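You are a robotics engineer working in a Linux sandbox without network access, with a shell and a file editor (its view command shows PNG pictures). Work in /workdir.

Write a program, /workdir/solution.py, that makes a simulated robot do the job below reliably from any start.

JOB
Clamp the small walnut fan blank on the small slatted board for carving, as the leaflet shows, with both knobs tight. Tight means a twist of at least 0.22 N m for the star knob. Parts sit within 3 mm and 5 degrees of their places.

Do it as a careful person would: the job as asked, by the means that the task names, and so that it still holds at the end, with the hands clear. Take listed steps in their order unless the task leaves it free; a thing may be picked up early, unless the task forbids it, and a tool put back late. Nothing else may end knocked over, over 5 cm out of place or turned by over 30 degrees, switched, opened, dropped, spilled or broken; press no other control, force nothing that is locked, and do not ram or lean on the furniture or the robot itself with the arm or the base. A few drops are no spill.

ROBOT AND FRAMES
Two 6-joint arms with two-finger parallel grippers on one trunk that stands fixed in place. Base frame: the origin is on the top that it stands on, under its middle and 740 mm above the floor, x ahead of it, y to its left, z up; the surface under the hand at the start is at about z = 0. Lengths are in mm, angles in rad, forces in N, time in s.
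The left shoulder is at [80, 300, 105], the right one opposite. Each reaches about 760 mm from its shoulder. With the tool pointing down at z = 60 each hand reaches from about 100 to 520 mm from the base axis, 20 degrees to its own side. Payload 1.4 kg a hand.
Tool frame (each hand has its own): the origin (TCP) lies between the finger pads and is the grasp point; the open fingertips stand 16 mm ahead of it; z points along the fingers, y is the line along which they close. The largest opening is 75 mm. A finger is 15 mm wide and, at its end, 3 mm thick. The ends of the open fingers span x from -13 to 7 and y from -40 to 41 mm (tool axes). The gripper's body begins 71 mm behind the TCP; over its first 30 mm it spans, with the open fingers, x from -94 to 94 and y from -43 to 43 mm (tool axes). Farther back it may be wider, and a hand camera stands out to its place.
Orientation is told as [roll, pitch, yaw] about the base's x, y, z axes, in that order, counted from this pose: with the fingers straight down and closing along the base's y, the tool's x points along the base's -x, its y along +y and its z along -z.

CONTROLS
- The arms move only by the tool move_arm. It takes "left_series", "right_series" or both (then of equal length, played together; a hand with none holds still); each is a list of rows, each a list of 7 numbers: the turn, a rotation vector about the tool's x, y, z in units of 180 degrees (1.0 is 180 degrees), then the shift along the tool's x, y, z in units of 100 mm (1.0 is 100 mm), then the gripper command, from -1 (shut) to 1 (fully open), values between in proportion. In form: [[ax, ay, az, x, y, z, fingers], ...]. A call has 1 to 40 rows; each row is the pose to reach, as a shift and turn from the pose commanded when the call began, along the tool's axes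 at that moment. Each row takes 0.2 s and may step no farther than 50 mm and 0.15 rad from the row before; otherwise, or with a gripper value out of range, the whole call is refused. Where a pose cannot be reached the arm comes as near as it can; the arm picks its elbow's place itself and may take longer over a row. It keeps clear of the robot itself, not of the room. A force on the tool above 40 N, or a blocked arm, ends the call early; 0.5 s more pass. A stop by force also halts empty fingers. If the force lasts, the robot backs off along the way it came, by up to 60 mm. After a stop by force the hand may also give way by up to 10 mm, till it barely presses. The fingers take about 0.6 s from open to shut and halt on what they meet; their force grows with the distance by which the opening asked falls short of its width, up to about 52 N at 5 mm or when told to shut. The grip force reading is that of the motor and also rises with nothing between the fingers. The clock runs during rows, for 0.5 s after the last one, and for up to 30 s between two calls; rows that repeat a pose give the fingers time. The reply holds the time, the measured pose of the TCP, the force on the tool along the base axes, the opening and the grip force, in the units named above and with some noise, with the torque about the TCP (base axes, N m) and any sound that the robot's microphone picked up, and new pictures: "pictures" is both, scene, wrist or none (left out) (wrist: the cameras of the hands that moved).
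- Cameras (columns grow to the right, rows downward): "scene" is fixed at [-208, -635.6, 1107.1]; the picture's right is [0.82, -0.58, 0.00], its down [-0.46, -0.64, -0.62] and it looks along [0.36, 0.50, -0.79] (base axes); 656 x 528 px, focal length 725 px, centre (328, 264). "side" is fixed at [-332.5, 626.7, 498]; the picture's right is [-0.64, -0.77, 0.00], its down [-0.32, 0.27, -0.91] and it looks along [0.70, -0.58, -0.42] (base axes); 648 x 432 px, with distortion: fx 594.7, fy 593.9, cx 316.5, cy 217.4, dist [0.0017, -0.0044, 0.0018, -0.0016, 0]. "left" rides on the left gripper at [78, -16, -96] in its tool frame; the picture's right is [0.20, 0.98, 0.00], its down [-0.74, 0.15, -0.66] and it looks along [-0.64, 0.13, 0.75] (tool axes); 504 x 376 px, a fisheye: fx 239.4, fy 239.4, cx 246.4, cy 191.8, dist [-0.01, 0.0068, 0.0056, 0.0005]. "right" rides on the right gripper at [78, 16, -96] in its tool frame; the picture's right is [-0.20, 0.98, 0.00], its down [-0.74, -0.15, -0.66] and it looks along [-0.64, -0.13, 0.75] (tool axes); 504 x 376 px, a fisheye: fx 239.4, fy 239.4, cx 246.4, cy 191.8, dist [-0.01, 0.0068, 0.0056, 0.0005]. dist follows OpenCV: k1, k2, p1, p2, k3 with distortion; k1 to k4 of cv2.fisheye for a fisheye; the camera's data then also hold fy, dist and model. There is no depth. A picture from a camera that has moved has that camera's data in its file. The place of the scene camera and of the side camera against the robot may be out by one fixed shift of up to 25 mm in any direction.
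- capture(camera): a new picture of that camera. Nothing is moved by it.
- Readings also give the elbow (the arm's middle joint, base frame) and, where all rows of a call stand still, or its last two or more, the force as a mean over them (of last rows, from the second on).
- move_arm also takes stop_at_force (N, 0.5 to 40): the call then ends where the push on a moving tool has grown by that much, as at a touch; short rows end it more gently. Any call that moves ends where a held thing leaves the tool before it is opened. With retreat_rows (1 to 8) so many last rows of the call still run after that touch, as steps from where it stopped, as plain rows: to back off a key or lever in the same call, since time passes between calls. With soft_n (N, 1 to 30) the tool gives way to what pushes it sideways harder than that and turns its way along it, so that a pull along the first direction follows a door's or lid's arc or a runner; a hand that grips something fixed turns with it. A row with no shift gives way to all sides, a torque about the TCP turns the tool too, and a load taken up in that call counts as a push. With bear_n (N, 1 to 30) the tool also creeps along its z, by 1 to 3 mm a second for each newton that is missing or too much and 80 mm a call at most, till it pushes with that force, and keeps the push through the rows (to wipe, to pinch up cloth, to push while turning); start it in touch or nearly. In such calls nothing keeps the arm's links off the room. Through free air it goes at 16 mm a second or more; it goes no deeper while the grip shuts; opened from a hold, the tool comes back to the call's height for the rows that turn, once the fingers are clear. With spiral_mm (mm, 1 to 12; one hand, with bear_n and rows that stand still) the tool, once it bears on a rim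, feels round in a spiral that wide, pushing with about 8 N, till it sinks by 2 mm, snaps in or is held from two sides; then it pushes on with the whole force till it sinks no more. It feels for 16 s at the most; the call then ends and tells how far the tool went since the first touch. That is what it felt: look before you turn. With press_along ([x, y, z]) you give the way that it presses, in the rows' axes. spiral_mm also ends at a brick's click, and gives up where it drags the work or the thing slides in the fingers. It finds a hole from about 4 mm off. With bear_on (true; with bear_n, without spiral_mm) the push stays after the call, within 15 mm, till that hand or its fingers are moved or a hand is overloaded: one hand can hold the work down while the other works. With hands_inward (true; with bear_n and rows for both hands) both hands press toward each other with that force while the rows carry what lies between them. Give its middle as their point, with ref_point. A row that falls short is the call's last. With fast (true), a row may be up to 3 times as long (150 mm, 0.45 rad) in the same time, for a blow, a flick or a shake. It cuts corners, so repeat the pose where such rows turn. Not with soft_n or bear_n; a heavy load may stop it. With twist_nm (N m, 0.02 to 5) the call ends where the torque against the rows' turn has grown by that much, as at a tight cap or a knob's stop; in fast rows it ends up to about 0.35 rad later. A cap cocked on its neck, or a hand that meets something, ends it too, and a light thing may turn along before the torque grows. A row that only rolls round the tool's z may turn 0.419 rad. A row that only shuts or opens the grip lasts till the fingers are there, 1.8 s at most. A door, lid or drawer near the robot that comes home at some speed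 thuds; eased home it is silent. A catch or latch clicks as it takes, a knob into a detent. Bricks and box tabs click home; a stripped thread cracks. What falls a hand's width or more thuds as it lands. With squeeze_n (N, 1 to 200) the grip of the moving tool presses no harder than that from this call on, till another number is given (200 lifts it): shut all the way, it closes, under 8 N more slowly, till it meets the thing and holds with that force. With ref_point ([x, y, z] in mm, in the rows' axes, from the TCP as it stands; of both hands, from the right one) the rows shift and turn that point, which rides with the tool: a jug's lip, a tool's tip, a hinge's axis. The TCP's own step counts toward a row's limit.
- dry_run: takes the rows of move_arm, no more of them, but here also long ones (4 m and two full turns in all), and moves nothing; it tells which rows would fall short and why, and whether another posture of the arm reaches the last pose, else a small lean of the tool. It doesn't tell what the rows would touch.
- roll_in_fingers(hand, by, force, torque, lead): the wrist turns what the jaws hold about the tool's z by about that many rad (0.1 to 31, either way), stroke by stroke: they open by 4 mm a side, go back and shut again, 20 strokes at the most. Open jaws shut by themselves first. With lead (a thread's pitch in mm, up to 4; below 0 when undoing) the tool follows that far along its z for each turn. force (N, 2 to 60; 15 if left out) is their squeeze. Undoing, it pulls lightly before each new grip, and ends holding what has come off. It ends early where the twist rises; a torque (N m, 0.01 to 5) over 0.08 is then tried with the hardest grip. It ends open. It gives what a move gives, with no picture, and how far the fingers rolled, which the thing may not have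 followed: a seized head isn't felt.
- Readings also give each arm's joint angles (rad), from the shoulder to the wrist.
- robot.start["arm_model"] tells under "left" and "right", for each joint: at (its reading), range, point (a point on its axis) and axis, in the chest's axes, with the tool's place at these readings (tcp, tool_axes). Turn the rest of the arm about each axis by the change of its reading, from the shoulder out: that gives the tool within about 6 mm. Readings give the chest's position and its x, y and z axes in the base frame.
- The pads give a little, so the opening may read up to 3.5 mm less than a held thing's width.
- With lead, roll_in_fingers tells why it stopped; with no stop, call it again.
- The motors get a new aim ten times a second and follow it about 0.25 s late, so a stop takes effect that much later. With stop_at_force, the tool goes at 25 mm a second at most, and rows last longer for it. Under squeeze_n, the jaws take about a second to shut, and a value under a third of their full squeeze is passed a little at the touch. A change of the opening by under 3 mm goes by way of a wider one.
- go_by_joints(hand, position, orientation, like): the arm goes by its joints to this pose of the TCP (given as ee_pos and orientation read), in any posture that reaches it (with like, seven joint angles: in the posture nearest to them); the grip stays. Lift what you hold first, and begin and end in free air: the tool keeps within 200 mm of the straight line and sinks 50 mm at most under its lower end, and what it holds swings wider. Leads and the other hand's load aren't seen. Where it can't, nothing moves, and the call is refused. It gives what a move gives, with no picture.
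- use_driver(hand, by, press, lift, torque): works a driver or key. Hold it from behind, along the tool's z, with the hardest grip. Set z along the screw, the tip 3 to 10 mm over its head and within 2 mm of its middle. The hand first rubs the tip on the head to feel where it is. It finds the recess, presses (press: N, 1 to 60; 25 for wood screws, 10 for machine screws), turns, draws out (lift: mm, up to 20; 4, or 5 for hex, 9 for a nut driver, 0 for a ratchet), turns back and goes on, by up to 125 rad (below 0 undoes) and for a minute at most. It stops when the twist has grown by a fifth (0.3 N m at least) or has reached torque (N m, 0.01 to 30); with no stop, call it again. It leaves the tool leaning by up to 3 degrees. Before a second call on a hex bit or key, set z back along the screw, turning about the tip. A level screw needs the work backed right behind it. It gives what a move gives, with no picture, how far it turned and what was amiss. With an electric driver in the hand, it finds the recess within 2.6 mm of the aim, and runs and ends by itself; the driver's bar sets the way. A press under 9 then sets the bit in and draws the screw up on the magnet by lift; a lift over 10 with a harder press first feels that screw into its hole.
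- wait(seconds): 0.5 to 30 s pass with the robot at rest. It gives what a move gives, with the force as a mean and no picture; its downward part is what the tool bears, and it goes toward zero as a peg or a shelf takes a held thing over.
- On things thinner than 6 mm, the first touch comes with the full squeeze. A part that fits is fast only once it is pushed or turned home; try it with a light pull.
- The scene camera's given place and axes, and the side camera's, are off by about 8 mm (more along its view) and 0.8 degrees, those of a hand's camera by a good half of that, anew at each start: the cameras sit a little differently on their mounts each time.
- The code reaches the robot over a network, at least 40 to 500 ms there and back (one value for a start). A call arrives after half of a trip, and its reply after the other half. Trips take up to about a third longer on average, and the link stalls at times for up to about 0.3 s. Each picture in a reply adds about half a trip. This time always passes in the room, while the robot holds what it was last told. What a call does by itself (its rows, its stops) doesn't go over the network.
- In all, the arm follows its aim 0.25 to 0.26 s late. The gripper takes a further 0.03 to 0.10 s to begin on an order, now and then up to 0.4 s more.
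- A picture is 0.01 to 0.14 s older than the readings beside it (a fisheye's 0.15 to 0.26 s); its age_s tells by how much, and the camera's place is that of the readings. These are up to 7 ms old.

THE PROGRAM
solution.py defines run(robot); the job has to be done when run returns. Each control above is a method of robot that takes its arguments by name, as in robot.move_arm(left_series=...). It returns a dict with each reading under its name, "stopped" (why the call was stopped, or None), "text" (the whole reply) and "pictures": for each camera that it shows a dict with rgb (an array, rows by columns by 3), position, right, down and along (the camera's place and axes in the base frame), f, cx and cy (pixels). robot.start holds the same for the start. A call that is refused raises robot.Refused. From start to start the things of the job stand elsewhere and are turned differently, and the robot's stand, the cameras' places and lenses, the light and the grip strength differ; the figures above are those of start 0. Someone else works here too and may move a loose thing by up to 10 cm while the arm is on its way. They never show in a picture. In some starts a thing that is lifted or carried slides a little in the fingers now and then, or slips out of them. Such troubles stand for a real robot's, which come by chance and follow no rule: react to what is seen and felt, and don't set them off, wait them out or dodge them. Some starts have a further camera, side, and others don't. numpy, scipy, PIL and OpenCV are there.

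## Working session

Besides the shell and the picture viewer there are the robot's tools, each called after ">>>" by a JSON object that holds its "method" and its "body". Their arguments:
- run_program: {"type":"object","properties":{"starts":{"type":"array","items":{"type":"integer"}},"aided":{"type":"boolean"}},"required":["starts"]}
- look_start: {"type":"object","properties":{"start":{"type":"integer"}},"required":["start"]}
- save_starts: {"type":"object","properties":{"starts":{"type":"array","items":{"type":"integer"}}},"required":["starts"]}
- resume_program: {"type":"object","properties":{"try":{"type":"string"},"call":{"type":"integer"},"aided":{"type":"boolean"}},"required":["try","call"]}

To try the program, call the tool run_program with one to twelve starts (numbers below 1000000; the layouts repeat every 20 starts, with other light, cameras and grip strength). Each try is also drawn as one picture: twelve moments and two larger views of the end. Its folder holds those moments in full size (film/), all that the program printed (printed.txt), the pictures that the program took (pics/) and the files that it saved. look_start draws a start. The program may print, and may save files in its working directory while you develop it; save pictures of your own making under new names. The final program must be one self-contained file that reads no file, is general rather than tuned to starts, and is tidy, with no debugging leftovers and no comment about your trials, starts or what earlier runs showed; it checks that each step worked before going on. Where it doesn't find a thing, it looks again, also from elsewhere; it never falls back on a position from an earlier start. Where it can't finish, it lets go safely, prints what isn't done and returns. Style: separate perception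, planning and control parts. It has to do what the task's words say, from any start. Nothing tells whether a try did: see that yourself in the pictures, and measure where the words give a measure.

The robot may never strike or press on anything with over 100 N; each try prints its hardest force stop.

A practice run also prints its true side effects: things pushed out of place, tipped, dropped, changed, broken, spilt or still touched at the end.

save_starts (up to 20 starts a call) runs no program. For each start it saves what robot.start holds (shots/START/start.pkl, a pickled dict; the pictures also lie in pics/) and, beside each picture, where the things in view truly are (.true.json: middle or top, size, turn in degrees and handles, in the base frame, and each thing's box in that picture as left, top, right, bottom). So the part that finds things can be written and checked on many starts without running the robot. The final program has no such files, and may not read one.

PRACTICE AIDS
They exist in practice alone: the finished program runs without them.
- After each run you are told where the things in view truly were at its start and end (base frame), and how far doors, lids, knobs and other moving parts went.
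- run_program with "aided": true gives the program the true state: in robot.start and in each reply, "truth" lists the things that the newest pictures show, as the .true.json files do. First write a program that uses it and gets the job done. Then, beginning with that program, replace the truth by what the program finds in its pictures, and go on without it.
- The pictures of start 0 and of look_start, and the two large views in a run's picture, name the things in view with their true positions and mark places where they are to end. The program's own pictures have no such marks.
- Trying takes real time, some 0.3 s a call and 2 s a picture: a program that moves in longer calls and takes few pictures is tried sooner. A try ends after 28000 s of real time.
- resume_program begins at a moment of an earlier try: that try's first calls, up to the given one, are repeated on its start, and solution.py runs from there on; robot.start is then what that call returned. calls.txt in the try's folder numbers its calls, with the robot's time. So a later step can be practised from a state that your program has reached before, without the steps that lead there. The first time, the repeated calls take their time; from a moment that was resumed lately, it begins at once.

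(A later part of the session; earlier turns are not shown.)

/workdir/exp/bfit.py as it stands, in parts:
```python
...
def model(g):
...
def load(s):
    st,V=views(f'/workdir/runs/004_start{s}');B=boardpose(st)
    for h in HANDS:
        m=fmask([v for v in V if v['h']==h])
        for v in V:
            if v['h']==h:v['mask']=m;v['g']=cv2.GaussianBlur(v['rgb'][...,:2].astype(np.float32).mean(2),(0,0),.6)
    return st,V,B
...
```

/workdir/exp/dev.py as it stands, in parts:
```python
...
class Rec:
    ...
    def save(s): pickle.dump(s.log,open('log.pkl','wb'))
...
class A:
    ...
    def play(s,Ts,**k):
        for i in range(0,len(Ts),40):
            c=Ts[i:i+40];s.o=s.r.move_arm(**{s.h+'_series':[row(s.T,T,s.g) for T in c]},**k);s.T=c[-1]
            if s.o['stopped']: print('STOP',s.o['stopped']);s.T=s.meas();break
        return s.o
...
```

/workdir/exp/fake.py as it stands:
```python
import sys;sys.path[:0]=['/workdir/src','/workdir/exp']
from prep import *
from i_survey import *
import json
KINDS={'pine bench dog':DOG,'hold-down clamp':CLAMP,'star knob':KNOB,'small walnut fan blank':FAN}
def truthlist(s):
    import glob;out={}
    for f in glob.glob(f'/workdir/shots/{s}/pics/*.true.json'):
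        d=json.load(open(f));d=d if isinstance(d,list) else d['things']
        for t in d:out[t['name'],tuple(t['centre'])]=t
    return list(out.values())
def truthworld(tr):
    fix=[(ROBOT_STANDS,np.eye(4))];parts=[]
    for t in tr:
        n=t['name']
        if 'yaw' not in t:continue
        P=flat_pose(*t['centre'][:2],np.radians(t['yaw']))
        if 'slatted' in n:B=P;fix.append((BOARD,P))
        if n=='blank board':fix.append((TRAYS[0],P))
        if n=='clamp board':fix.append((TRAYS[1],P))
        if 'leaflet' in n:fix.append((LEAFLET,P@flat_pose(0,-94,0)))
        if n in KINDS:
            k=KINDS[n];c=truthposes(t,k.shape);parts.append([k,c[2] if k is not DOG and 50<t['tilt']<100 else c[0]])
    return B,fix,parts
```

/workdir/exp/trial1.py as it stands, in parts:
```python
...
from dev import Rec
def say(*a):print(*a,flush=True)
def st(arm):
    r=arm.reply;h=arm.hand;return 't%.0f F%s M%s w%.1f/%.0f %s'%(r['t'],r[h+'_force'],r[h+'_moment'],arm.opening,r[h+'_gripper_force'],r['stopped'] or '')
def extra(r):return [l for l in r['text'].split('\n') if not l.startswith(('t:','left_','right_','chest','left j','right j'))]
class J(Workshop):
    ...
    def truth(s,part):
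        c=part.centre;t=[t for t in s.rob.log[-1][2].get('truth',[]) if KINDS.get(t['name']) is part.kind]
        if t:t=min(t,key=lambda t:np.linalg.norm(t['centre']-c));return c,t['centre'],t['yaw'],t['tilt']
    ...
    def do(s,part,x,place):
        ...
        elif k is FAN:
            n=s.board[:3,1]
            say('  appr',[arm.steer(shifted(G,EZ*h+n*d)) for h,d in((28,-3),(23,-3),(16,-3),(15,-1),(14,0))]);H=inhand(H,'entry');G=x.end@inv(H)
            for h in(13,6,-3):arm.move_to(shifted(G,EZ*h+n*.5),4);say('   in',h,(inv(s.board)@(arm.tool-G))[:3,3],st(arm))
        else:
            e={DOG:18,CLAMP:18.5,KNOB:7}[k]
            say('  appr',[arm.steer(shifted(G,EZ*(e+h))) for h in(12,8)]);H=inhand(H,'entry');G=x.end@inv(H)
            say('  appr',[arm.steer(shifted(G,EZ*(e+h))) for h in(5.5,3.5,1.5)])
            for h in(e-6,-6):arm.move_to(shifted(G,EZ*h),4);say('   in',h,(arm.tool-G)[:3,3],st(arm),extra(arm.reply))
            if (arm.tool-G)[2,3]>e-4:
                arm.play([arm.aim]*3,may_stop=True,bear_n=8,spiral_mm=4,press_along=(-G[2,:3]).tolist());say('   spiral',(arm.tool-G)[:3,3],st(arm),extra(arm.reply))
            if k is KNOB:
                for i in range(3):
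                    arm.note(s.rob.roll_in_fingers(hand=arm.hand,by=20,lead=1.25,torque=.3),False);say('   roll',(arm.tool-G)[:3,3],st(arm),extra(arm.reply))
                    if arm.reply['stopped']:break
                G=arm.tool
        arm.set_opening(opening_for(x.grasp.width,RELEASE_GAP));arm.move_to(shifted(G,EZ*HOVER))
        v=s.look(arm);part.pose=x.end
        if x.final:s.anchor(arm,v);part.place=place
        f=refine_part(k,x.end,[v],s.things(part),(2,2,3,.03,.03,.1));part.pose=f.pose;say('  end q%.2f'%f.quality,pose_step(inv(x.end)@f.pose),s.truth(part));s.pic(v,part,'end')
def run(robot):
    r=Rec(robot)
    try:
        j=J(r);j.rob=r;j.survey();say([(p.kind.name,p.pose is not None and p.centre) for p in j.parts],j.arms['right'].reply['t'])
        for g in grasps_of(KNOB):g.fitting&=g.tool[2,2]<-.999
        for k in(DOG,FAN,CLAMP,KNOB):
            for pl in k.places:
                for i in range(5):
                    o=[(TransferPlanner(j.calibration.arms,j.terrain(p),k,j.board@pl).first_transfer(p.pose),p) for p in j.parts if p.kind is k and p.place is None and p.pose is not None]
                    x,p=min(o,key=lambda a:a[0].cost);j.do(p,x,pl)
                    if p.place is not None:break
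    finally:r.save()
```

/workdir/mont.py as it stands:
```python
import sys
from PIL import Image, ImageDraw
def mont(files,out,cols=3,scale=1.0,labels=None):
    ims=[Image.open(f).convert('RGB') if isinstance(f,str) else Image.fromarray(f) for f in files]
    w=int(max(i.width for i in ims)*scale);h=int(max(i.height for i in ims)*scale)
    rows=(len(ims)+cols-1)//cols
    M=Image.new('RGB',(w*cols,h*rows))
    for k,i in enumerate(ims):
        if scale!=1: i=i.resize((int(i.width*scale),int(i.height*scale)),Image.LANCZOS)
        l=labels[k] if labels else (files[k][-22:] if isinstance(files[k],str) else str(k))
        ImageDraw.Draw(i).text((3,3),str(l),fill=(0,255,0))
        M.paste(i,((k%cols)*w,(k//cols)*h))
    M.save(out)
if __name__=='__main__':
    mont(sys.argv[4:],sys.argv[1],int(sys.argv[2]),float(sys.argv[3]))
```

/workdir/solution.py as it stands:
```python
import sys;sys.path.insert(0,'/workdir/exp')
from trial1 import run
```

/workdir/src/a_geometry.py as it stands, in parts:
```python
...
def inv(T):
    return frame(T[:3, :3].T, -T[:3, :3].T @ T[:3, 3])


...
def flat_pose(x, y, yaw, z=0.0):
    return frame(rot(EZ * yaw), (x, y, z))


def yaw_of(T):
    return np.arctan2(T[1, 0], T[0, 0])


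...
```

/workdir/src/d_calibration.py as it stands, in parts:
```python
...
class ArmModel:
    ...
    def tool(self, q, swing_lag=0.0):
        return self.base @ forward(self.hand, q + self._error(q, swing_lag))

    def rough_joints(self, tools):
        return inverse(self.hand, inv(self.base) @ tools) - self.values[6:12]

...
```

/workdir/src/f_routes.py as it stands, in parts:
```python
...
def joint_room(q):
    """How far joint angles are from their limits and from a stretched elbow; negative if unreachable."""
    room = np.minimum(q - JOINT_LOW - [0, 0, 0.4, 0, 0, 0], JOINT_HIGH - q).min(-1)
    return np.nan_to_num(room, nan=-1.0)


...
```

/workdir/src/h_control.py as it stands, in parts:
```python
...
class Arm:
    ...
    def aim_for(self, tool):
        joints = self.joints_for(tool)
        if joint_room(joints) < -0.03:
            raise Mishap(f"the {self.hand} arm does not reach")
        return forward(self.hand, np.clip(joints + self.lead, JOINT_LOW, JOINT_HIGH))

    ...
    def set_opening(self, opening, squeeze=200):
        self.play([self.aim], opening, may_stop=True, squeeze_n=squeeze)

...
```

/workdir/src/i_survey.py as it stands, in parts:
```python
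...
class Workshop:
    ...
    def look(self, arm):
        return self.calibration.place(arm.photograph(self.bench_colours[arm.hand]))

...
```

>>> {"method": "run_program", "body": {"starts": [17,9], "aided": true}}

```text
start 17: the program ran to its end; ended at 798 s after 253 calls; force stops 0; side effects: none; picture: runs/007_start17/film.png
truly, at the start (base frame, mm): small slatted board middle [350.0, 30.0, 34.0], turned -90.0 degrees; small walnut fan blank middle [398.0, 320.0, 20.0], turned -90.0 degrees; pine bench dog middle [206.0, 211.0, 19.0], turned -89.0 degrees; pine bench dog middle [220.0, 105.0, 19.0], turned 96.0 degrees; pine bench dog middle [208.0, 425.0, 19.0], turned -50.0 degrees; hold-down clamp middle [206.0, -323.0, 8.0], turned 36.0 degrees; hold-down clamp middle [291.0, -289.0, 26.0], turned 85.0 degrees; star knob middle [352.0, -165.0, 22.0], turned 98.0 degrees; star knob middle [299.0, -171.0, 22.0], turned 10.0 degrees; blank board middle [360.0, 320.0, 14.0], turned -90.0 degrees; clamp board middle [340.0, -255.0, 16.0], turned -90.0 degrees; green t-shirt middle [408.0, -460.0, 44.0], its own corners (two of the hem, then the upper outer ends) [[400.0, -366.0, 3.0], [427.0, -470.0, 2.0], [279.0, -379.0, 12.0], [467.0, -391.0, 1.0]], the middle of its top edge [376.0, -570.0, 4.0], 12% lying open; blue duster middle [284.0, 524.0, 15.0], its own corners [[260.0, 517.0, 6.0], [215.0, 492.0, 1.0], [394.0, 495.0, 1.0], [390.0, 620.0, 1.0]], 35% lying open; yellow duster middle [601.0, 471.0, 17.0], its own corners [[516.0, 501.0, 1.0], [499.0, 463.0, 1.0], [676.0, 467.0, 1.0], [649.0, 538.0, 3.0]], 29% lying open; clamping leaflet middle [588.0, 9.0, 133.0], turned -91.0 degrees; folded green t-shirt middle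 [474.0, -384.0, -271.0], turned -89.0 degrees
truly, at the end (base frame, mm): small slatted board middle [350.0, 30.0, 34.0], turned -90.0 degrees; small walnut fan blank middle [348.0, 31.0, 38.0], turned -90.0 degrees; pine bench dog middle [409.0, 31.0, 28.0], turned 166.0 degrees; pine bench dog middle [385.0, 100.0, 28.0], turned 17.0 degrees; pine bench dog middle [385.0, -40.0, 28.0], turned 75.0 degrees; hold-down clamp middle [325.0, -79.0, 44.0], turned 108.0 degrees; hold-down clamp middle [329.0, 137.0, 44.0], turned -58.0 degrees; star knob middle [328.0, -83.0, 80.0], turned 105.0 degrees; star knob middle [327.0, 143.0, 81.0], turned -6.0 degrees; clamp board middle [340.0, -255.0, 16.0], turned -90.0 degrees; clamping leaflet middle [588.0, 9.0, 133.0], turned -91.0 degrees; blank board middle [360.0, 320.0, 14.0], turned -90.0 degrees; blue duster middle [284.0, 524.0, 15.0], its own corners [[260.0, 517.0, 6.0], [215.0, 492.0, 1.0], [394.0, 495.0, 1.0], [390.0, 620.0, 1.0]], 35% lying open; green t-shirt middle [408.0, -460.0, 44.0], its own corners (two of the hem, then the upper outer ends) [[400.0, -366.0, 3.0], [427.0, -470.0, 2.0], [279.0, -379.0, 12.0], [467.0, -391.0, 1.0]], the middle of its top edge [376.0, -570.0, 4.0], 12% lying open; yellow duster middle [601.0, 471.0, 17.0], its own corners [[516.0, 501.0, 1.0], [499.0, 463.0, 1.0], [676.0, 467.0, 1.0], [649.0, 538.0, 3.0]], 29% lying open
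.03] w31.2/51  []
   in -6 [0.08 0.27 6.48] t344 F[3.3, -2.7, 11.5] M[0.14, 0.67, 0.01] w31.2/51  []
   spiral [0.46 0.28 4.15] t361 F[-1.2, 0.2, 11.2] M[-0.11, -0.24, -0.02] w31.2/50  ['the left tool went since the first touch: [0.0, 0.0, -1.6]']
   roll [-0.39 -3.91 -3.55] t428 F[0.6, 0.0, 1.2] M[0.04, 0.02, 0.02] w74.5/0  ['fingers rolled: 0.75', 'strokes: 4']
   roll [-5.86 -2.93 -2.93] t499 F[0.9, -0.2, 0.5] M[0.07, -0.04, 0.01] w74.9/0  ['fingers rolled: 0.052', 'strokes: 3']
   roll [-10.02  -5.69  -3.61] t570 F[0.7, -0.9, -0.1] M[0.1, 0.0, 0.02] w74.9/0  ['fingers rolled: 0.052', 'strokes: 3']
   trim [-0.16 -0.33 -0.76] 101
  end q0.35 [-1.03 -1.43  1.46 -0.01  0.    0.18] (array([326.02, 145.62,  76.26]), [327.0, 143.0, 81.0], -6.0, 0)
star knob right True 0.6107557368278503 [ 0.   0.  23.5] [ 0.  0. -1.]
  hover q0.84 (array([ 352.12, -164.3 ,   21.29]), [352.0, -165.0, 22.0], 98.0, 0)
  down [array([0.92, 0.5 , 3.07]), array([-0.16,  0.27,  0.79]), array([-0.38,  0.16,  0.12])]
  at q0.75 [-0.9  -0.11  0.18  0.   -0.   -0.  ]
  shut t590 F[0.2, -0.2, 0.8] M[-0.01, 0.04, 0.04] w31.2/50 
   trim [-0.6   0.46  0.24] 51
  inhand q0.56 [-0.28 -0.09 -0.42 -0.1  -0.08  0.03] (array([327.13, -79.91, 113.45]), [328.0, -82.0, 114.0], -91.0, 0)
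  appr [array([-0.03,  1.07,  1.59]), array([-0.42,  0.64,  1.82])]
   trim [-0.86  0.17  0.66] 41
  inhand q0.59 [ 0.22  0.   -0.43 -0.1   0.27 -0.07] (array([326.69, -81.09,  92.96]), [327.0, -82.0, 93.0], -90.0, 0)
  appr [array([-0.03, -0.  , -2.62]), array([-0.59,  0.01, -1.24]), array([0.01, 0.37, 0.46])]
   in 1 [-0.46 -0.56  5.27] t604 F[2.2, 2.2, 2.6] M[-0.25, 0.49, -0.01] w31.2/51  []
   in -6 [-0.51 -0.53  4.73] t605 F[3.0, 1.3, 7.7] M[-0.09, 0.58, -0.03] w31.2/51  []
   spiral [ 0.61 -1.47  2.97] t622 F[-4.2, -1.0, 9.7] M[-0.04, -0.05, 0.04] w31.2/51  ['the right tool went since the first touch: [0.0, 0.0, -0.7]']
   roll [-1.27  3.01 -7.9 ] t689 F[1.2, -0.4, 0.7] M[-0.02, 0.04, 0.02] w74.9/0  ['fingers rolled: 2.705', 'strokes: 5']
   roll [ -1.14   1.12 -14.18] t760 F[-0.8, 0.0, 0.0] M[0.02, -0.02, 0.0] w74.9/0  ['fingers rolled: 0.209', 'strokes: 3']
   roll [ -0.    -5.86 -19.77] t795 F[-0.9, 0.9, -0.1] M[-0.05, -0.03, 0.0] w30.0/10 the arm has no room for the strokes ['fingers rolled: 0.052', 'strokes: 3', 'stopped: the arm has no room for the strokes']
   trim [-0.26 -0.16 -0.9 ] 68
  end q0.35 [-2.24  1.59 -1.99  0.01 -0.01  0.07] (array([325.44, -84.11,  72.81]), [328.0, -83.0, 80.0], 105.0, 0)

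start 9: the program crashed; ended at 193 s after 99 calls; force stops 0; side effects: none; picture: runs/007_start9/film.png
truly, at the start (base frame, mm): small slatted board middle [350.0, -70.0, 34.0], turned -90.0 degrees; small walnut fan blank middle [398.0, 220.0, 20.0], turned -90.0 degrees; pine bench dog middle [233.0, 251.0, 19.0], turned 148.0 degrees; pine bench dog middle [226.0, 157.0, 19.0], turned 66.0 degrees; pine bench dog middle [224.0, -107.0, 19.0], turned 112.0 degrees; hold-down clamp middle [465.0, -392.0, 8.0], turned 162.0 degrees; hold-down clamp middle [125.0, -432.0, 8.0], turned 73.0 degrees; star knob middle [257.0, -259.0, 13.0], turned -178.0 degrees; star knob middle [480.0, -310.0, 13.0], turned 143.0 degrees; clamp board middle [340.0, -355.0, 16.0], turned -90.0 degrees; blank board middle [360.0, 220.0, 14.0], turned -90.0 degrees; blue duster middle [284.0, 424.0, 15.0], its own corners [[260.0, 417.0, 6.0], [215.0, 392.0, 1.0], [394.0, 395.0, 1.0], [390.0, 520.0, 1.0]], 35% lying open; yellow duster middle [601.0, 371.0, 17.0], its own corners [[516.0, 401.0, 1.0], [499.0, 363.0, 1.0], [676.0, 367.0, 1.0], [649.0, 438.0, 3.0]], 29% lying open; green t-shirt middle [408.0, -560.0, 44.0], its own corners (two of the hem, then the upper outer ends) [[400.0, -466.0, 3.0], [427.0, -570.0, 2.0], [279.0, -479.0, 12.0], [467.0, -491.0, 1.0]], the middle of its top edge [376.0, -670.0, 4.0], 12% lying open; clamping leaflet middle [582.0, -51.0, 133.0], turned -88.0 degrees; folded green t-shirt middle [474.0, -484.0, -271.0], turned -89.0 degrees
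truly, at the end (base frame, mm): small slatted board middle [350.0, -70.0, 34.0], turned -90.0 degrees; small walnut fan blank middle [398.0, 220.0, 20.0], turned -90.0 degrees; pine bench dog middle [385.0, 0.0, 28.0], turned 62.0 degrees; pine bench dog middle [226.0, 157.0, 19.0], turned 66.0 degrees; pine bench dog middle [407.0, -96.0, 39.0], turned -1.0 degrees; hold-down clamp middle [465.0, -392.0, 8.0], turned 162.0 degrees; hold-down clamp middle [125.0, -432.0, 8.0], turned 73.0 degrees; star knob middle [257.0, -259.0, 13.0], turned -178.0 degrees; star knob middle [480.0, -310.0, 13.0], turned 143.0 degrees; clamping leaflet middle [582.0, -51.0, 133.0], turned -88.0 degrees; blank board middle [360.0, 220.0, 14.0], turned -90.0 degrees; clamp board middle [340.0, -355.0, 16.0], turned -90.0 degrees; green t-shirt middle [408.0, -560.0, 44.0], its own corners (two of the hem, then the upper outer ends) [[400.0, -466.0, 3.0], [427.0, -570.0, 2.0], [279.0, -479.0, 12.0], [467.0, -491.0, 1.0]], the middle of its top edge [376.0, -670.0, 4.0], 12% lying open; yellow duster middle [601.0, 371.0, 17.0], its own corners [[516.0, 401.0, 1.0], [499.0, 363.0, 1.0], [676.0, 367.0, 1.0], [649.0, 438.0, 3.0]], 29% lying open; blue duster middle [284.0, 424.0, 15.0], its own corners [[260.0, 417.0, 6.0], [215.0, 392.0, 1.0], [394.0, 395.0, 1.0], [390.0, 520.0, 1.0]], 35% lying open
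 q0.72 [ 0.03 -0.18 -0.26 -0.03  0.39  0.02] (array([407.98, -69.25,  56.88]), [408.0, -66.0, 61.0], 8.0, 4)
  appr [array([-0.18, -0.08,  0.49]), array([-0.44,  0.4 ,  0.42]), array([0.03, 0.58, 1.12])]
   in 12 [-0.19  0.93 13.32] t150 F[2.1, 0.1, 4.1] M[-0.06, 0.03, 0.02] w22.3/51  []
   in -6 [-0.88  1.6  12.35] t152 F[2.4, -0.6, 10.8] M[-0.11, 0.05, 0.0] w22.3/51  []
   trim [ 0.75 -0.37  0.76] 138
  end q0.23 [-2.06  0.63 -1.17 -0.   -0.01 -0.02] (array([407.97, -67.28,  27.68]), [407.0, -96.0, 39.0], -1.0, 90)
bench dog left True 0.8803331595659256 [ 0.  0. 37.] [ 0.  0. -1.]
  hover q0.54 (array([233.85, 251.98,  17.6 ]), [233.0, 251.0, 19.0], 148.0, 0)
  down [array([-0.08, -0.31,  1.62]), array([-0.46, -0.23,  0.46]), array([ 0.21,  0.04, -0.82])]
  at q0.64 [-1.27  0.28 -1.01 -0.   -0.   -0.01]
  shut t175 F[0.5, 0.3, 0.4] M[-0.02, 0.0, 0.03] w22.6/51 
   trim [ 0.3  -0.48  0.8 ] 112
  inhand q0.60 [ 0.6   0.16 -0.17  0.    0.47 -0.  ] (array([385.54,   1.31,  67.62]), [387.0, 1.0, 69.0], 63.0, 1)
  appr [array([0.6 , 1.56, 1.98]), array([-0.16, -0.14,  1.73])]
   trim [ 0.31 -0.24  1.22] 124
  inhand q0.67 [-0.06  0.1  -0.16  0.09  0.38 -0.  ] (array([383.86,   0.45,  57.03]), [385.0, 0.0, 58.0], 63.0, 1)
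  appr [array([ 0.47, -0.34,  0.78]), array([-0.6 , -0.71, -1.78]), array([-0.4 , -0.82,  0.51])]
   in 12 [-0.53 -1.22 10.97] t188 F[3.4, -5.3, 0.6] M[0.07, 0.05, 0.07] w22.6/52  []
   in -6 [-0.17 -0.71 -0.65] t190 F[1.7, -3.3, 4.7] M[0.11, 0.09, 0.03] w22.6/51  []
   trim [ 0.33 -0.58  0.8 ] 80
  end q0.76 [-0.32  0.09  0.91  0.01 -0.05  0.06] (array([384.99,   0.64,  29.73]), [385.0, 0.0, 28.0], 62.0, 0)
bench dog left True inf [-0.  0. 24.] [0. 0. 1.]
Traceback (most recent call last):
  File "/workdir/exp/trial1.py", line 73, in run
    x,p=min(o,key=lambda a:a[0].cost);j.do(p,x,pl)
                                      ~~~~^^^^^^^^
  File "/workdir/exp/trial1.py", line 24, in do
    s.travel(arm,arm.model.joints(shifted(x.start@x.grasp.tool,EZ*HOVER)),s.terrain(),x.opening)
    ~~~~~~~~^^^^^^^^^^^^^^^^^^^^^^^^^^^^^^^^^^^^^^^^^^^^^^^^^^^^^^^^^^^^^^^^^^^^^^^^^^^^^^^^^^^^
  File "/workdir/src/i_survey.py", line 58, in travel
    raise Mishap(f"no free way for the {arm.hand} arm")
h_control.Mishap: no free way for the left arm
```

```bash
cd /workdir && sed 's/array(//g; s/)//g; s/  */ /g' runs/007_start17/printed.txt | grep -v -E '^ (down|trim|hover|shut)' | head -88 | cut -c1-190; echo ======; sed 's/array(//g; s/)//g; s/  */ /g' runs/007_start9/printed.txt | head -14 | cut -c1-400
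```

```text
[('fan blank', [399.11, 321.37, 20.01], ('bench dog', [205.41, 212.45, 17.47], ('bench dog', [208.4 , 426.98, 16.99], ('bench dog', [219.77, 106.65, 16.24], ('clamp', [ 291.83, -289.09, 25.7
bench dog left True 0.8783698272705078 [ 0. 0. 37.] [ 0. 0. -1.]
 at q0.73 [-1.06 1.66 -0.31 0. 0. 0.01]
 inhand q0.69 [ 0.24 0.2 -0.2 -0.05 0.53 -0. ] ([410.4 , 31.74, 66.68], [410.0, 31.0, 67.0], 168.0, 1
 appr [[0.82, 0.25, 2.55], [ 0.13, -0.49, 0.73]]
 inhand q0.69 [ 0.01 0.13 -0.09 -0.05 0.09 -0. ] ([408.9 , 31.32, 53.82], [409.0, 30.0, 55.0], 168.0, 0
 appr [[-1.21, 0.73, -2.04], [-1.36, 0.64, -0.13], [ 0.45, -1.54, 1.88]]
 in 12 [-0.51 -0.86 12.37] t133 F[1.0, -0.8, 0.6] M[0.04, -0.01, 0.0] w22.4/51 []
 in -6 [-0.34 -0.7 -1.12] t135 F[-0.9, -1.5, 3.3] M[0.04, 0.0, 0.03] w22.4/52 []
 end q0.74 [-2.1 -0.35 1.86 0.01 -0.02 0.06] ([410.54, 32.99, 30.7 ], [409.0, 31.0, 28.0], 168.0, 0
bench dog left True 0.8288479936122894 [ 0. 0. 37.] [ 0. 0. -1.]
 at q0.68 [ 0.28 0.46 -0.73 0. 0.01 -0.01]
 inhand q0.51 [-0.89 0.44 -0.33 -0.19 0.63 0. ] ([382.97, 98.73, 66.15], [384.0, 98.0, 69.0], 20.0, 1
 appr [[-0.72, -0.26, 2.57], [0.04, 0.1 , 0.97]]
 inhand q0.73 [-0.24 0.04 -0.24 0.01 0.37 -0. ] ([386.21, 100.84, 56.98], [386.0, 100.0, 58.0], 21.0, 1
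 appr [[ 0.53, 0.2 , -1.12], [ 1.15, 1.07, -1.01], [-0.61, 1.62, -2.25]]
 in 12 [ 1.12 -1.24 15.4 ] t159 F[0.4, 0.3, -0.1] M[0.0, 0.02, -0.04] w22.4/51 []
 in -6 [ 0.23 -1.28 0.33] t161 F[0.8, 0.4, 3.6] M[-0.03, -0.02, 0.03] w22.4/51 []
 end q0.71 [-2.33 0.1 2.56 -0.01 -0. 0.04] ([386.71, 102.28, 31.4 ], [385.0, 99.0, 28.0], 20.0, 0
bench dog left True 0.9789649736881256 [ 1.56 0. 36.86] [-0.17 0. -0.98]
 at q0.49 [-0.41 1.83 -0.94 -0.01 -0.01 0.01]
 inhand q0.43 [ 0.02 0.13 -0.31 -0.04 0.48 -0. ] ([386.89, -35.89, 67.89], [386.0, -38.0, 68.0], 77.0, 1
 appr [[1.51, 0.81, 1.91], [-0.67, -0.21, -1.6 ]]
 inhand q0.58 [-0.07 0.08 -0.22 -0.02 0.14 -0. ] ([383.84, -38.14, 51.02], [384.0, -40.0, 52.0], 77.0, 1
 appr [[-1.15, -0.09, -0.73], [ 0.25, -1.63, -0.41], [-1.03, 0.03, -2.44]]
 in 12 [ 0.22 -0.1 14.25] t186 F[0.6, -0.3, 1.1] M[0.0, 0.0, 0.05] w22.0/51 []
 in -6 [0.35 0.16 0.74] t188 F[1.1, -1.1, 2.6] M[0.11, 0.01, 0.04] w22.0/51 []
 end q0.81 [-2.29 -0.72 2.22 -0.02 0.01 0. ] ([383.79, -40.29, 31.07], [384.0, -39.0, 28.0], 76.0, 0
fan blank left True 1.5269053406830546 [29.32 65.95 20.85] [ 0. 0. -1.]
 at q0.75 [ 0.87 -0.1 -1.2 0.01 0. 0. ]
 inhand q0.83 [-1.34 -1.02 -0.84 0.64 0.58 1.39] ([347.99, 34.2 , 71.39], [349.0, 33.0, 71.0], -92.0, 1
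 appr [[ 0.59, 0.86, -2.67], [ 0.71, 0.48, -0.19], [-0.09, 0.85, -0.49], [-0.56, -0.7 , 0.45], [-2.48, -1.52, -1.33]]
 inhand q0.87 [ 0.2 0. -0.47 0.14 -0.2 0.1 ] ([344.56, 29.36, 51.29], [345.0, 28.0, 51.0], -90.0, 1
 in 13 [-0.05 0.4 12.82] t211 F[-3.5, 2.3, -2.2] M[-0.07, -0.03, -0.01] w58.1/51 
 in 6 [-0.5 0.47 7.03] t213 F[1.4, -1.9, -0.3] M[-0.05, -0.01, 0.04] w58.1/51 
 in -3 [0.45 0.94 1.51] t214 F[-1.8, 1.7, 0.4] M[-0.03, -0.09, 0.05] w58.1/51 
 end q0.79 [-0.5 1.58 -0.41 0. 0. 0. ] ([347.27, 31.98, 38.65], [347.0, 31.0, 38.0], -90.0, 0
clamp right True 1.3374176275730134 [ 2. 0. 31.46] [-0.5 0. -0.87]
 at q0.65 [-0.72 0.11 0.87 0. -0. -0. ]
 inhand q0.32 [-1.29 0.11 0.14 0.05 0.63 0.08] ([329.25, 139.06, 85.38], [328.0, 136.0, 74.0], -91.0, 2
 appr [[ 0.71, -0.57, -1.05], [-0.93, 0.33, -2.06]]
 inhand q0.34 [-0.21 -0.1 0.14 0.06 0.21 0.03] ([327.58, 140.59, 69.38], [327.0, 137.0, 59.0], -90.0, 1
 appr [[ 0.11, 0.45, -0.47], [ 0.07, 0.14, -0.66], [-0.33, 0.19, -0.65]]
 in 12.5 [-0.85 -0.1 14.84] t249 F[2.2, 3.5, 1.3] M[-0.02, 0.04, 0.04] w21.3/51 []
 in -6 [0.1 1.42 8.51] t251 F[2.1, 2.4, 4.8] M[-0.29, 0.07, 0.03] w21.3/51 []
 end q0.53 [-1.45 1.38 -0.84 0.02 0.01 -0. ] ([328.29, 140.93, 43.97], [327.0, 139.0, 44.0], -90.0, 0
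clamp right True 0.6680344831943512 [-1.56 0. 36.86] [ 0.17 0. -0.98]
 at q0.69 [-0.99 -0.53 0.66 0.01 0. -0. ]
 inhand q0.64 [ 0.95 -0.14 -0.95 -0.45 -0.08 0.15] ([327.33, -79.22, 82.45], [328.0, -81.0, 82.0], 89.0, 1
 appr [[ 0.7 , -0.25, 0.26], [0.24, 0.27, 0.23]]
 inhand q0.78 [ 0.47 -0.04 -0.74 -0.38 0.16 -0.08] ([327.1 , -76.02, 73.36], [327.0, -77.0, 72.0], 90.0, 1
 appr [[-0.13, -0.02, 0.09], [-0.4 , 0.82, -0.44], [-0.79, 0.33, -1.23]]
 in 12.5 [-1.03 -0.31 12.75] t274 F[-0.5, 0.1, 0.4] M[0.02, 0.05, -0.03] w21.3/51 []
 in -6 [-0.06 -0.33 -0.56] t276 F[1.1, 1.2, 3.1] M[-0.1, 0.09, 0.02] w21.3/51 []
 end q0.62 [-0.31 -0.13 0.36 0.01 0.01 0.01] ([327.23, -77.01, 45.18], [328.0, -77.0, 44.0], 90.0, 0
star knob right False 5.5311255002021795 [-1.56 0. 28.36] [ 0.17 0. -0.98]
 at q0.78 [-0.81 -0.5 0.15 -0. -0.01 -0.02]
 inhand q0.59 [-0.96 -0.23 -0.34 0.16 0.78 0.02] ([112.14, 69.98, 53.43], [112.0, 68.0, 54.0], 90.0, 1
 set [[1.25, 0.44, 3.07], [0.18, 0.22, 0.55], [-0. , -0.18, -0.41]]
 end q0.75 [-0.37 0.06 -0.63 0.01 0.01 0. ] ([110.01, 69.7 , 13.47], [111.0, 67.0, 13.0], 90.0, 0
star knob left True 0.5079767209291458 [ 0. 0. 23.5] [ 0. 0. -1.]
 at q0.79 [-1.66 0.93 0.12 0. 0. -0.01]
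 inhand q0.85 [-0.47 -0.02 -0.93 0.08 -0.65 -0. ] ([326.21, 142.46, 111.05], [326.0, 141.0, 111.0], 30.0, 1
 appr [[-0.31, -1.54, 1.42], [-0.26, 0.08, 1.13]]
 inhand q0.80 [ 0.22 0.15 -0.05 -0.07 -0.49 -0.04] ([327.68, 145.19, 90.89], [328.0, 144.0, 90.0], 30.0, 0
 appr [[ 0.69, 1.18, -0.29], [0.04, 1.26, 0.1 ], [ 0.53, 0.76, -0.44]]
 in 1 [0.08 0.37 6.88] t343 F[1.5, -1.6, 5.9] M[-0.07, -0.02, -0.03] w31.2/51 []
 in -6 [0.08 0.27 6.48] t344 F[3.3, -2.7, 11.5] M[0.14, 0.67, 0.01] w31.2/51 []
 spiral [0.46 0.28 4.15] t361 F[-1.2, 0.2, 11.2] M[-0.11, -0.24, -0.02] w31.2/50 ['the left tool went since the first touch: [0.0, 0.0, -1.6]']
 roll [-0.39 -3.91 -3.55] t428 F[0.6, 0.0, 1.2] M[0.04, 0.02, 0.02] w74.5/0 ['fingers rolled: 0.75', 'strokes: 4']
 roll [-5.86 -2.93 -2.93] t499 F[0.9, -0.2, 0.5] M[0.07, -0.04, 0.01] w74.9/0 ['fingers rolled: 0.052', 'strokes: 3']
 roll [-10.02 -5.69 -3.61] t570 F[0.7, -0.9, -0.1] M[0.1, 0.0, 0.02] w74.9/0 ['fingers rolled: 0.052', 'strokes: 3']
 end q0.35 [-1.03 -1.43 1.46 -0.01 0. 0.18] ([326.02, 145.62, 76.26], [327.0, 143.0, 81.0], -6.0, 0
star knob right True 0.6107557368278503 [ 0. 0. 23.5] [ 0. 0. -1.]
 at q0.75 [-0.9 -0.11 0.18 0. -0. -0. ]
 inhand q0.56 [-0.28 -0.09 -0.42 -0.1 -0.08 0.03] ([327.13, -79.91, 113.45], [328.0, -82.0, 114.0], -91.0, 0
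 appr [[-0.03, 1.07, 1.59], [-0.42, 0.64, 1.82]]
 inhand q0.59 [ 0.22 0. -0.43 -0.1 0.27 -0.07] ([326.69, -81.09, 92.96], [327.0, -82.0, 93.0], -90.0, 0
 appr [[-0.03, -0. , -2.62], [-0.59, 0.01, -1.24], [0.01, 0.37, 0.46]]
 in 1 [-0.46 -0.56 5.27] t604 F[2.2, 2.2, 2.6] M[-0.25, 0.49, -0.01] w31.2/51 []
 in -6 [-0.51 -0.53 4.73] t605 F[3.0, 1.3, 7.7] M[-0.09, 0.58, -0.03] w31.2/51 []
 spiral [ 0.61 -1.47 2.97] t622 F[-4.2, -1.0, 9.7] M[-0.04, -0.05, 0.04] w31.2/51 ['the right tool went since the first touch: [0.0, 0.0, -0.7]']
 roll [-1.27 3.01 -7.9 ] t689 F[1.2, -0.4, 0.7] M[-0.02, 0.04, 0.02] w74.9/0 ['fingers rolled: 2.705', 'strokes: 5']
 roll [ -1.14 1.12 -14.18] t760 F[-0.8, 0.0, 0.0] M[0.02, -0.02, 0.0] w74.9/0 ['fingers rolled: 0.209', 'strokes: 3']
 roll [ -0. -5.86 -19.77] t795 F[-0.9, 0.9, -0.1] M[-0.05, -0.03, 0.0] w30.0/10 the arm has no room for the strokes ['fingers rolled: 0.052', 'strokes: 3', 'stopped: the arm has no room for 
 end q0.35 [-2.24 1.59 -1.99 0.01 -0.01 0.07] ([325.44, -84.11, 72.81], [328.0, -83.0, 80.0], 105.0, 0
======
[('fan blank', [398.23, 221.03, 19.42], ('bench dog', [ 222.93, -107.43, 15.54], ('bench dog', [312.37, 339.97, 8.92], ('bench dog', [233.23, 252.81, 17.69], ('clamp', [ 125.87, -432.46, 6.68], ('clamp', [ 466.57, -392.31, 8.41], ('star knob', [ 480.29, -310.58, 13.67], ('star knob', [ 256.99, -258.74, 12.58]] 102.3
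bench dog right True 1.0738947582244873 [ 0. 0. 37.] [ 0. 0. -1.]
 hover q0.67 ([ 224.02, -107.56, 15.51], [224.0, -107.0, 19.0], 112.0, 0
 down [[0.58, 0.29, 1.43], [ 0.1 , -0.26, 0.76], [0.15, 0.06, 0.77]]
 at q0.50 [-1.48 -1.62 1.71 -0.01 0. 0.01]
 shut t137 F[-0.5, -0.5, -0.2] M[-0.04, 0.0, -0.01] w22.3/51 
 trim [0.07 0.46 0.45] 160
 inhand q0.66 [-2.36 -0.62 -0.56 0.34 0.18 0.02] ([406.09, -70.19, 67.71], [406.0, -67.0, 71.0], 8.0, 4
 appr [[ 0.6 , -1.27, 1.17], [0.43, 0.3 , 1.25]]
 trim [0.16 0.04 0.63] 148
 inhand q0.72 [ 0.03 -0.18 -0.26 -0.03 0.39 0.02] ([407.98, -69.25, 56.88], [408.0, -66.0, 61.0], 8.0, 4
 appr [[-0.18, -0.08, 0.49], [-0.44, 0.4 , 0.42], [0.03, 0.58, 1.12]]
 in 12 [-0.19 0.93 13.32] t150 F[2.1, 0.1, 4.1] M[-0.06, 0.03, 0.02] w22.3/51 []
 in -6 [-0.88 1.6 12.35] t152 F[2.4, -0.6, 10.8] M[-0.11, 0.05, 0.0] w22.3/51 []
```

```bash
cd /workdir && ls runs/007_start17 runs/007_start9 | tr '\n' ' '
```

```text
runs/007_start17: calls.txt film film.png log.pkl o01_hover.jpg o02_held.jpg o03_entry.jpg o04_end.jpg o05_hover.jpg o06_held.jpg o07_entry.jpg o08_end.jpg o09_hover.jpg o10_held.jpg o11_entry.jpg o12_end.jpg o13_hover.jpg o14_held.jpg o15_entry.jpg o16_end.jpg o17_hover.jpg o18_held.jpg o19_entry.jpg o20_end.jpg o21_hover.jpg o22_held.jpg o23_entry.jpg o24_end.jpg o25_hover.jpg o26_held.jpg o27_end.jpg o28_hover.jpg o29_held.jpg o30_entry.jpg o31_end.jpg o32_hover.jpg o33_held.jpg o34_entry.jpg o35_end.jpg pics printed.txt solution.py  runs/007_start9: calls.txt film film.png log.pkl o01_hover.jpg o02_held.jpg o03_entry.jpg o04_end.jpg o05_hover.jpg o06_held.jpg o07_entry.jpg o08_end.jpg pics printed.txt solution.py 
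```

```bash
cd /workdir
python3 - <<'E'
import sys;sys.path.insert(0,'/workdir')
from mont import mont
import cv2
R='/workdir/runs/007_start17/'
f=['o01_hover','o03_entry','o08_end','o15_entry','o16_end','o18_held','o23_entry','o24_end','o30_entry','o31_end','o34_entry','o35_end']
mont([cv2.imread(R+x+'.jpg')[60:560,220:820,::-1].copy() for x in f],'/workdir/v/a.png',4,.7,f)
E
```

```text
(no output)
```

View /workdir/v/a.png

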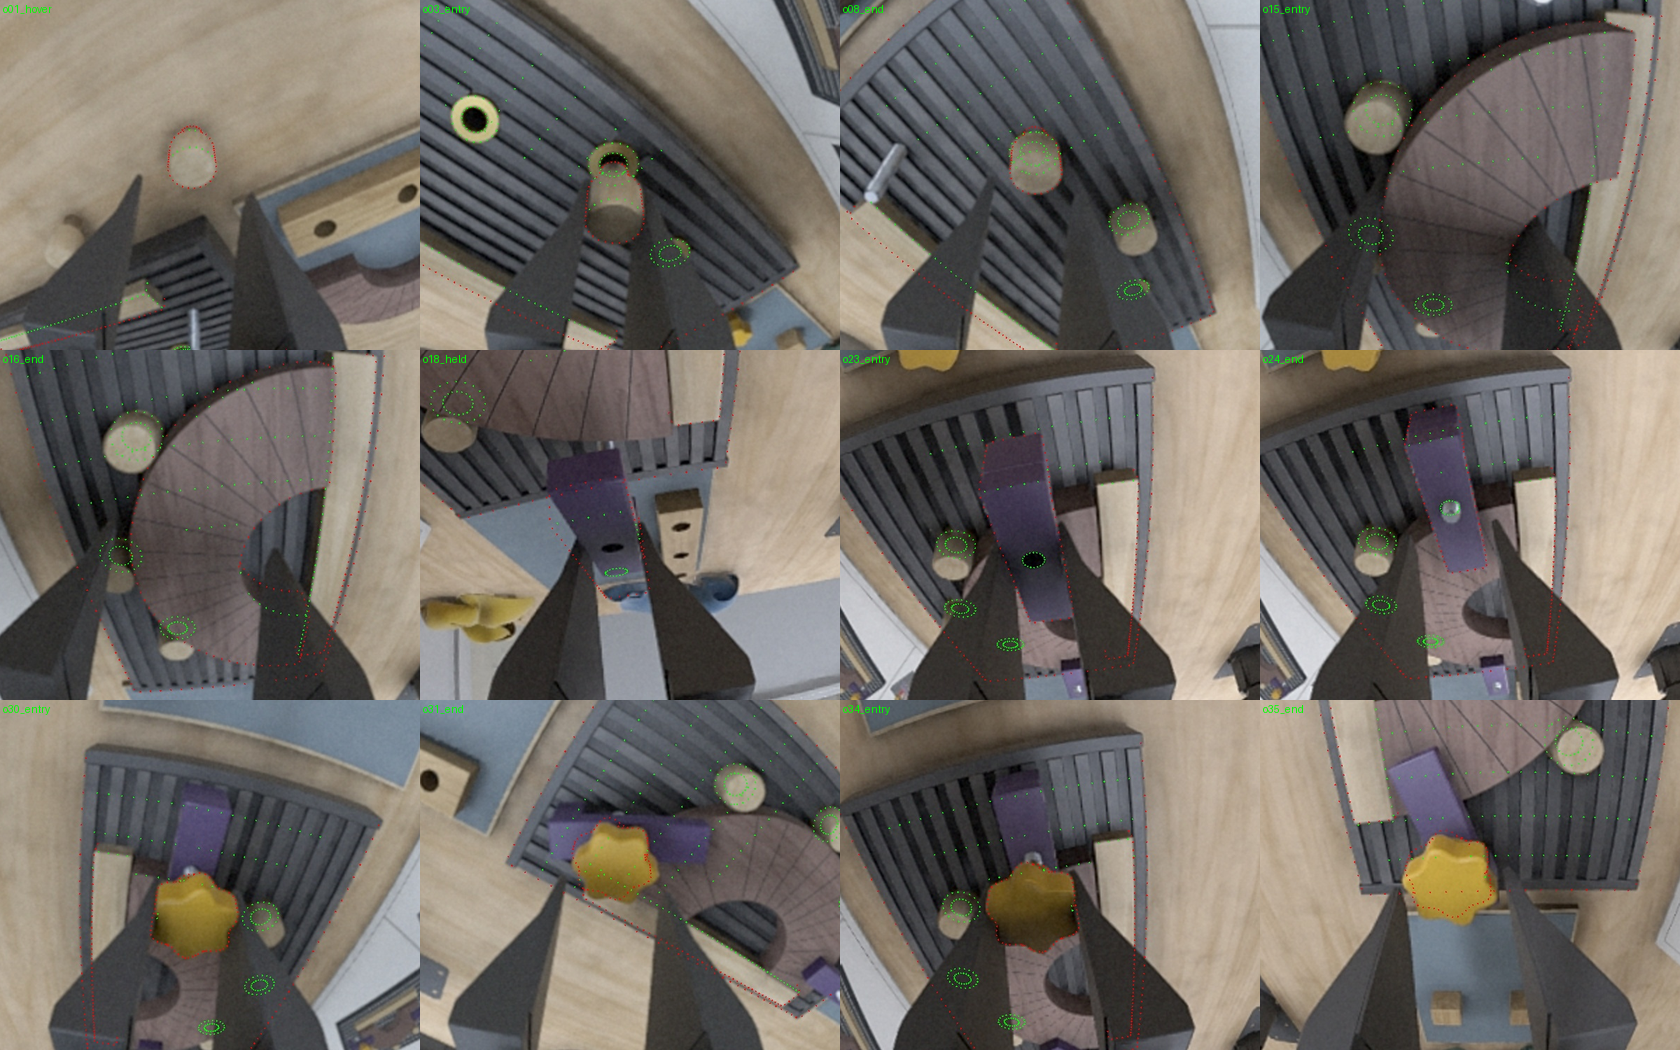

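```bash
cd /workdir && grep -n -B7 -A1 roll_in runs/007_start17/calls.txt | cut -c1-150 | head -30
```

```text
214-214 338.6 s capture
215-215 339.6 s move_arm
216-216 340.4 s move_arm
217-217 341.2 s move_arm
218-218 342.7 s move_arm
219-219 344.1 s move_arm
220-220 360.9 s move_arm
221:221 428.5 s roll_in_fingers
222:222 499.4 s roll_in_fingers
223:223 570.5 s roll_in_fingers
224-224 571.6 s move_arm
--
241-241 599.4 s capture
242-242 600.5 s move_arm
243-243 601.3 s move_arm
244-244 602.2 s move_arm
245-245 603.6 s move_arm
246-246 605.0 s move_arm
247-247 621.8 s move_arm
248:248 688.8 s roll_in_fingers
249:249 759.9 s roll_in_fingers
250:250 794.8 s roll_in_fingers
251-251 795.9 s move_arm
```

```bash
cd /workdir && cat >> exp/dev.py <<'E'
class Replay:
    "answers the first n calls from a log, then hands over to the robot"
    def __init__(s,path,n,robot=None):
        s.L=pickle.load(open(path+'/log.pkl','rb'));s.n=n;s.i=0;s.r=robot;s.start=s.L[0][2];s.Refused=robot.Refused if robot else type('Refused',(Exception,),{})
    def __getattr__(s,name):
        def g(**k):
            s.i+=1
            if s.i>s.n:
                if s.r is None: raise SystemExit('end of replay')
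                return getattr(s.r,name)(**k)
            n,_,o=s.L[s.i]
            if n!=name: raise SystemExit(f'replay diverged at {s.i}: {name} vs logged {n}')
            if 'refused' in o: raise s.Refused(o['refused'])
            return o
        return g
E
python3 - <<'E'
s=open('/workdir/exp/trial1.py').read()
s=s.replace("            for h in(e-6,-6):arm","            for h in((e-6,) if k is KNOB else (e-6,-6)):arm").replace("if (arm.tool-G)[2,3]>e-4:","if (arm.tool-G)[2,3]>e-4 and k is not KNOB:")
i=s.index("                for i in range(3):\n                    arm.note");j=s.index("                G=arm.tool")
s=s[:i]+'''                A=x.end;g=x.grasp.tool;P=lambda a,z:A@flat_pose(0,0,a,z)@g;arm.lead*=0
                an=np.radians(np.arange(-240,241,5));okk=joint_room(arm.model.rough_joints(np.array([P(a,4) for a in an])))>.04
                lab=ndimage.label(okk)[0];rng=an[lab==lab[48]];lo=rng[0];hi=lo+(rng[-1]-lo)//(np.pi/3)*np.pi/3;say('range',np.degrees([lo,hi]));a=0;z=3
                for i in range(16):
                    n=int((a-lo)/.14)+2
                    stop=arm.play([arm.aim_for(P(b,z)) for b in np.linspace(a,lo,n)],may_stop=True,twist_nm=.3)
                    D=inv(A)@arm.tool@inv(g);say('  stroke',D[:3,3],round(np.degrees(yaw_of(D))),st(arm),extra(arm.reply));s.look(arm);say('     ',s.truth(part)[1:],[(t['centre'],t['yaw']) for t in s.rob.log[-1][2]['truth'] if 'hold-down' in t['name']][:2])
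                    if stop:break
                    z=D[2,3]+.5;arm.play([arm.aim_for(P(lo,z))]*2,48);a=hi
                    arm.play([arm.aim_for(P(b,z)) for b in np.linspace(lo,hi,int((hi-lo)/.14)+2)]);say('      back',(arm.tool-P(hi,z))[:3,3]);arm.set_opening(0);z-=1
                raise SystemExit
'''+s[j:]
s=s.replace("r=Rec(robot)","from dev import Replay;r=Rec(Replay('/workdir/runs/007_start17',218,robot))").replace("def say(*a):print","def say(*a):print").replace("    finally:r.save()","    except SystemExit as e:say(e)\n    finally:r.save()")
open('/workdir/exp/trial2.py','w').write(s)
E
sed -i 's/trial1/trial2/' solution.py
```

```text
(no output)
```

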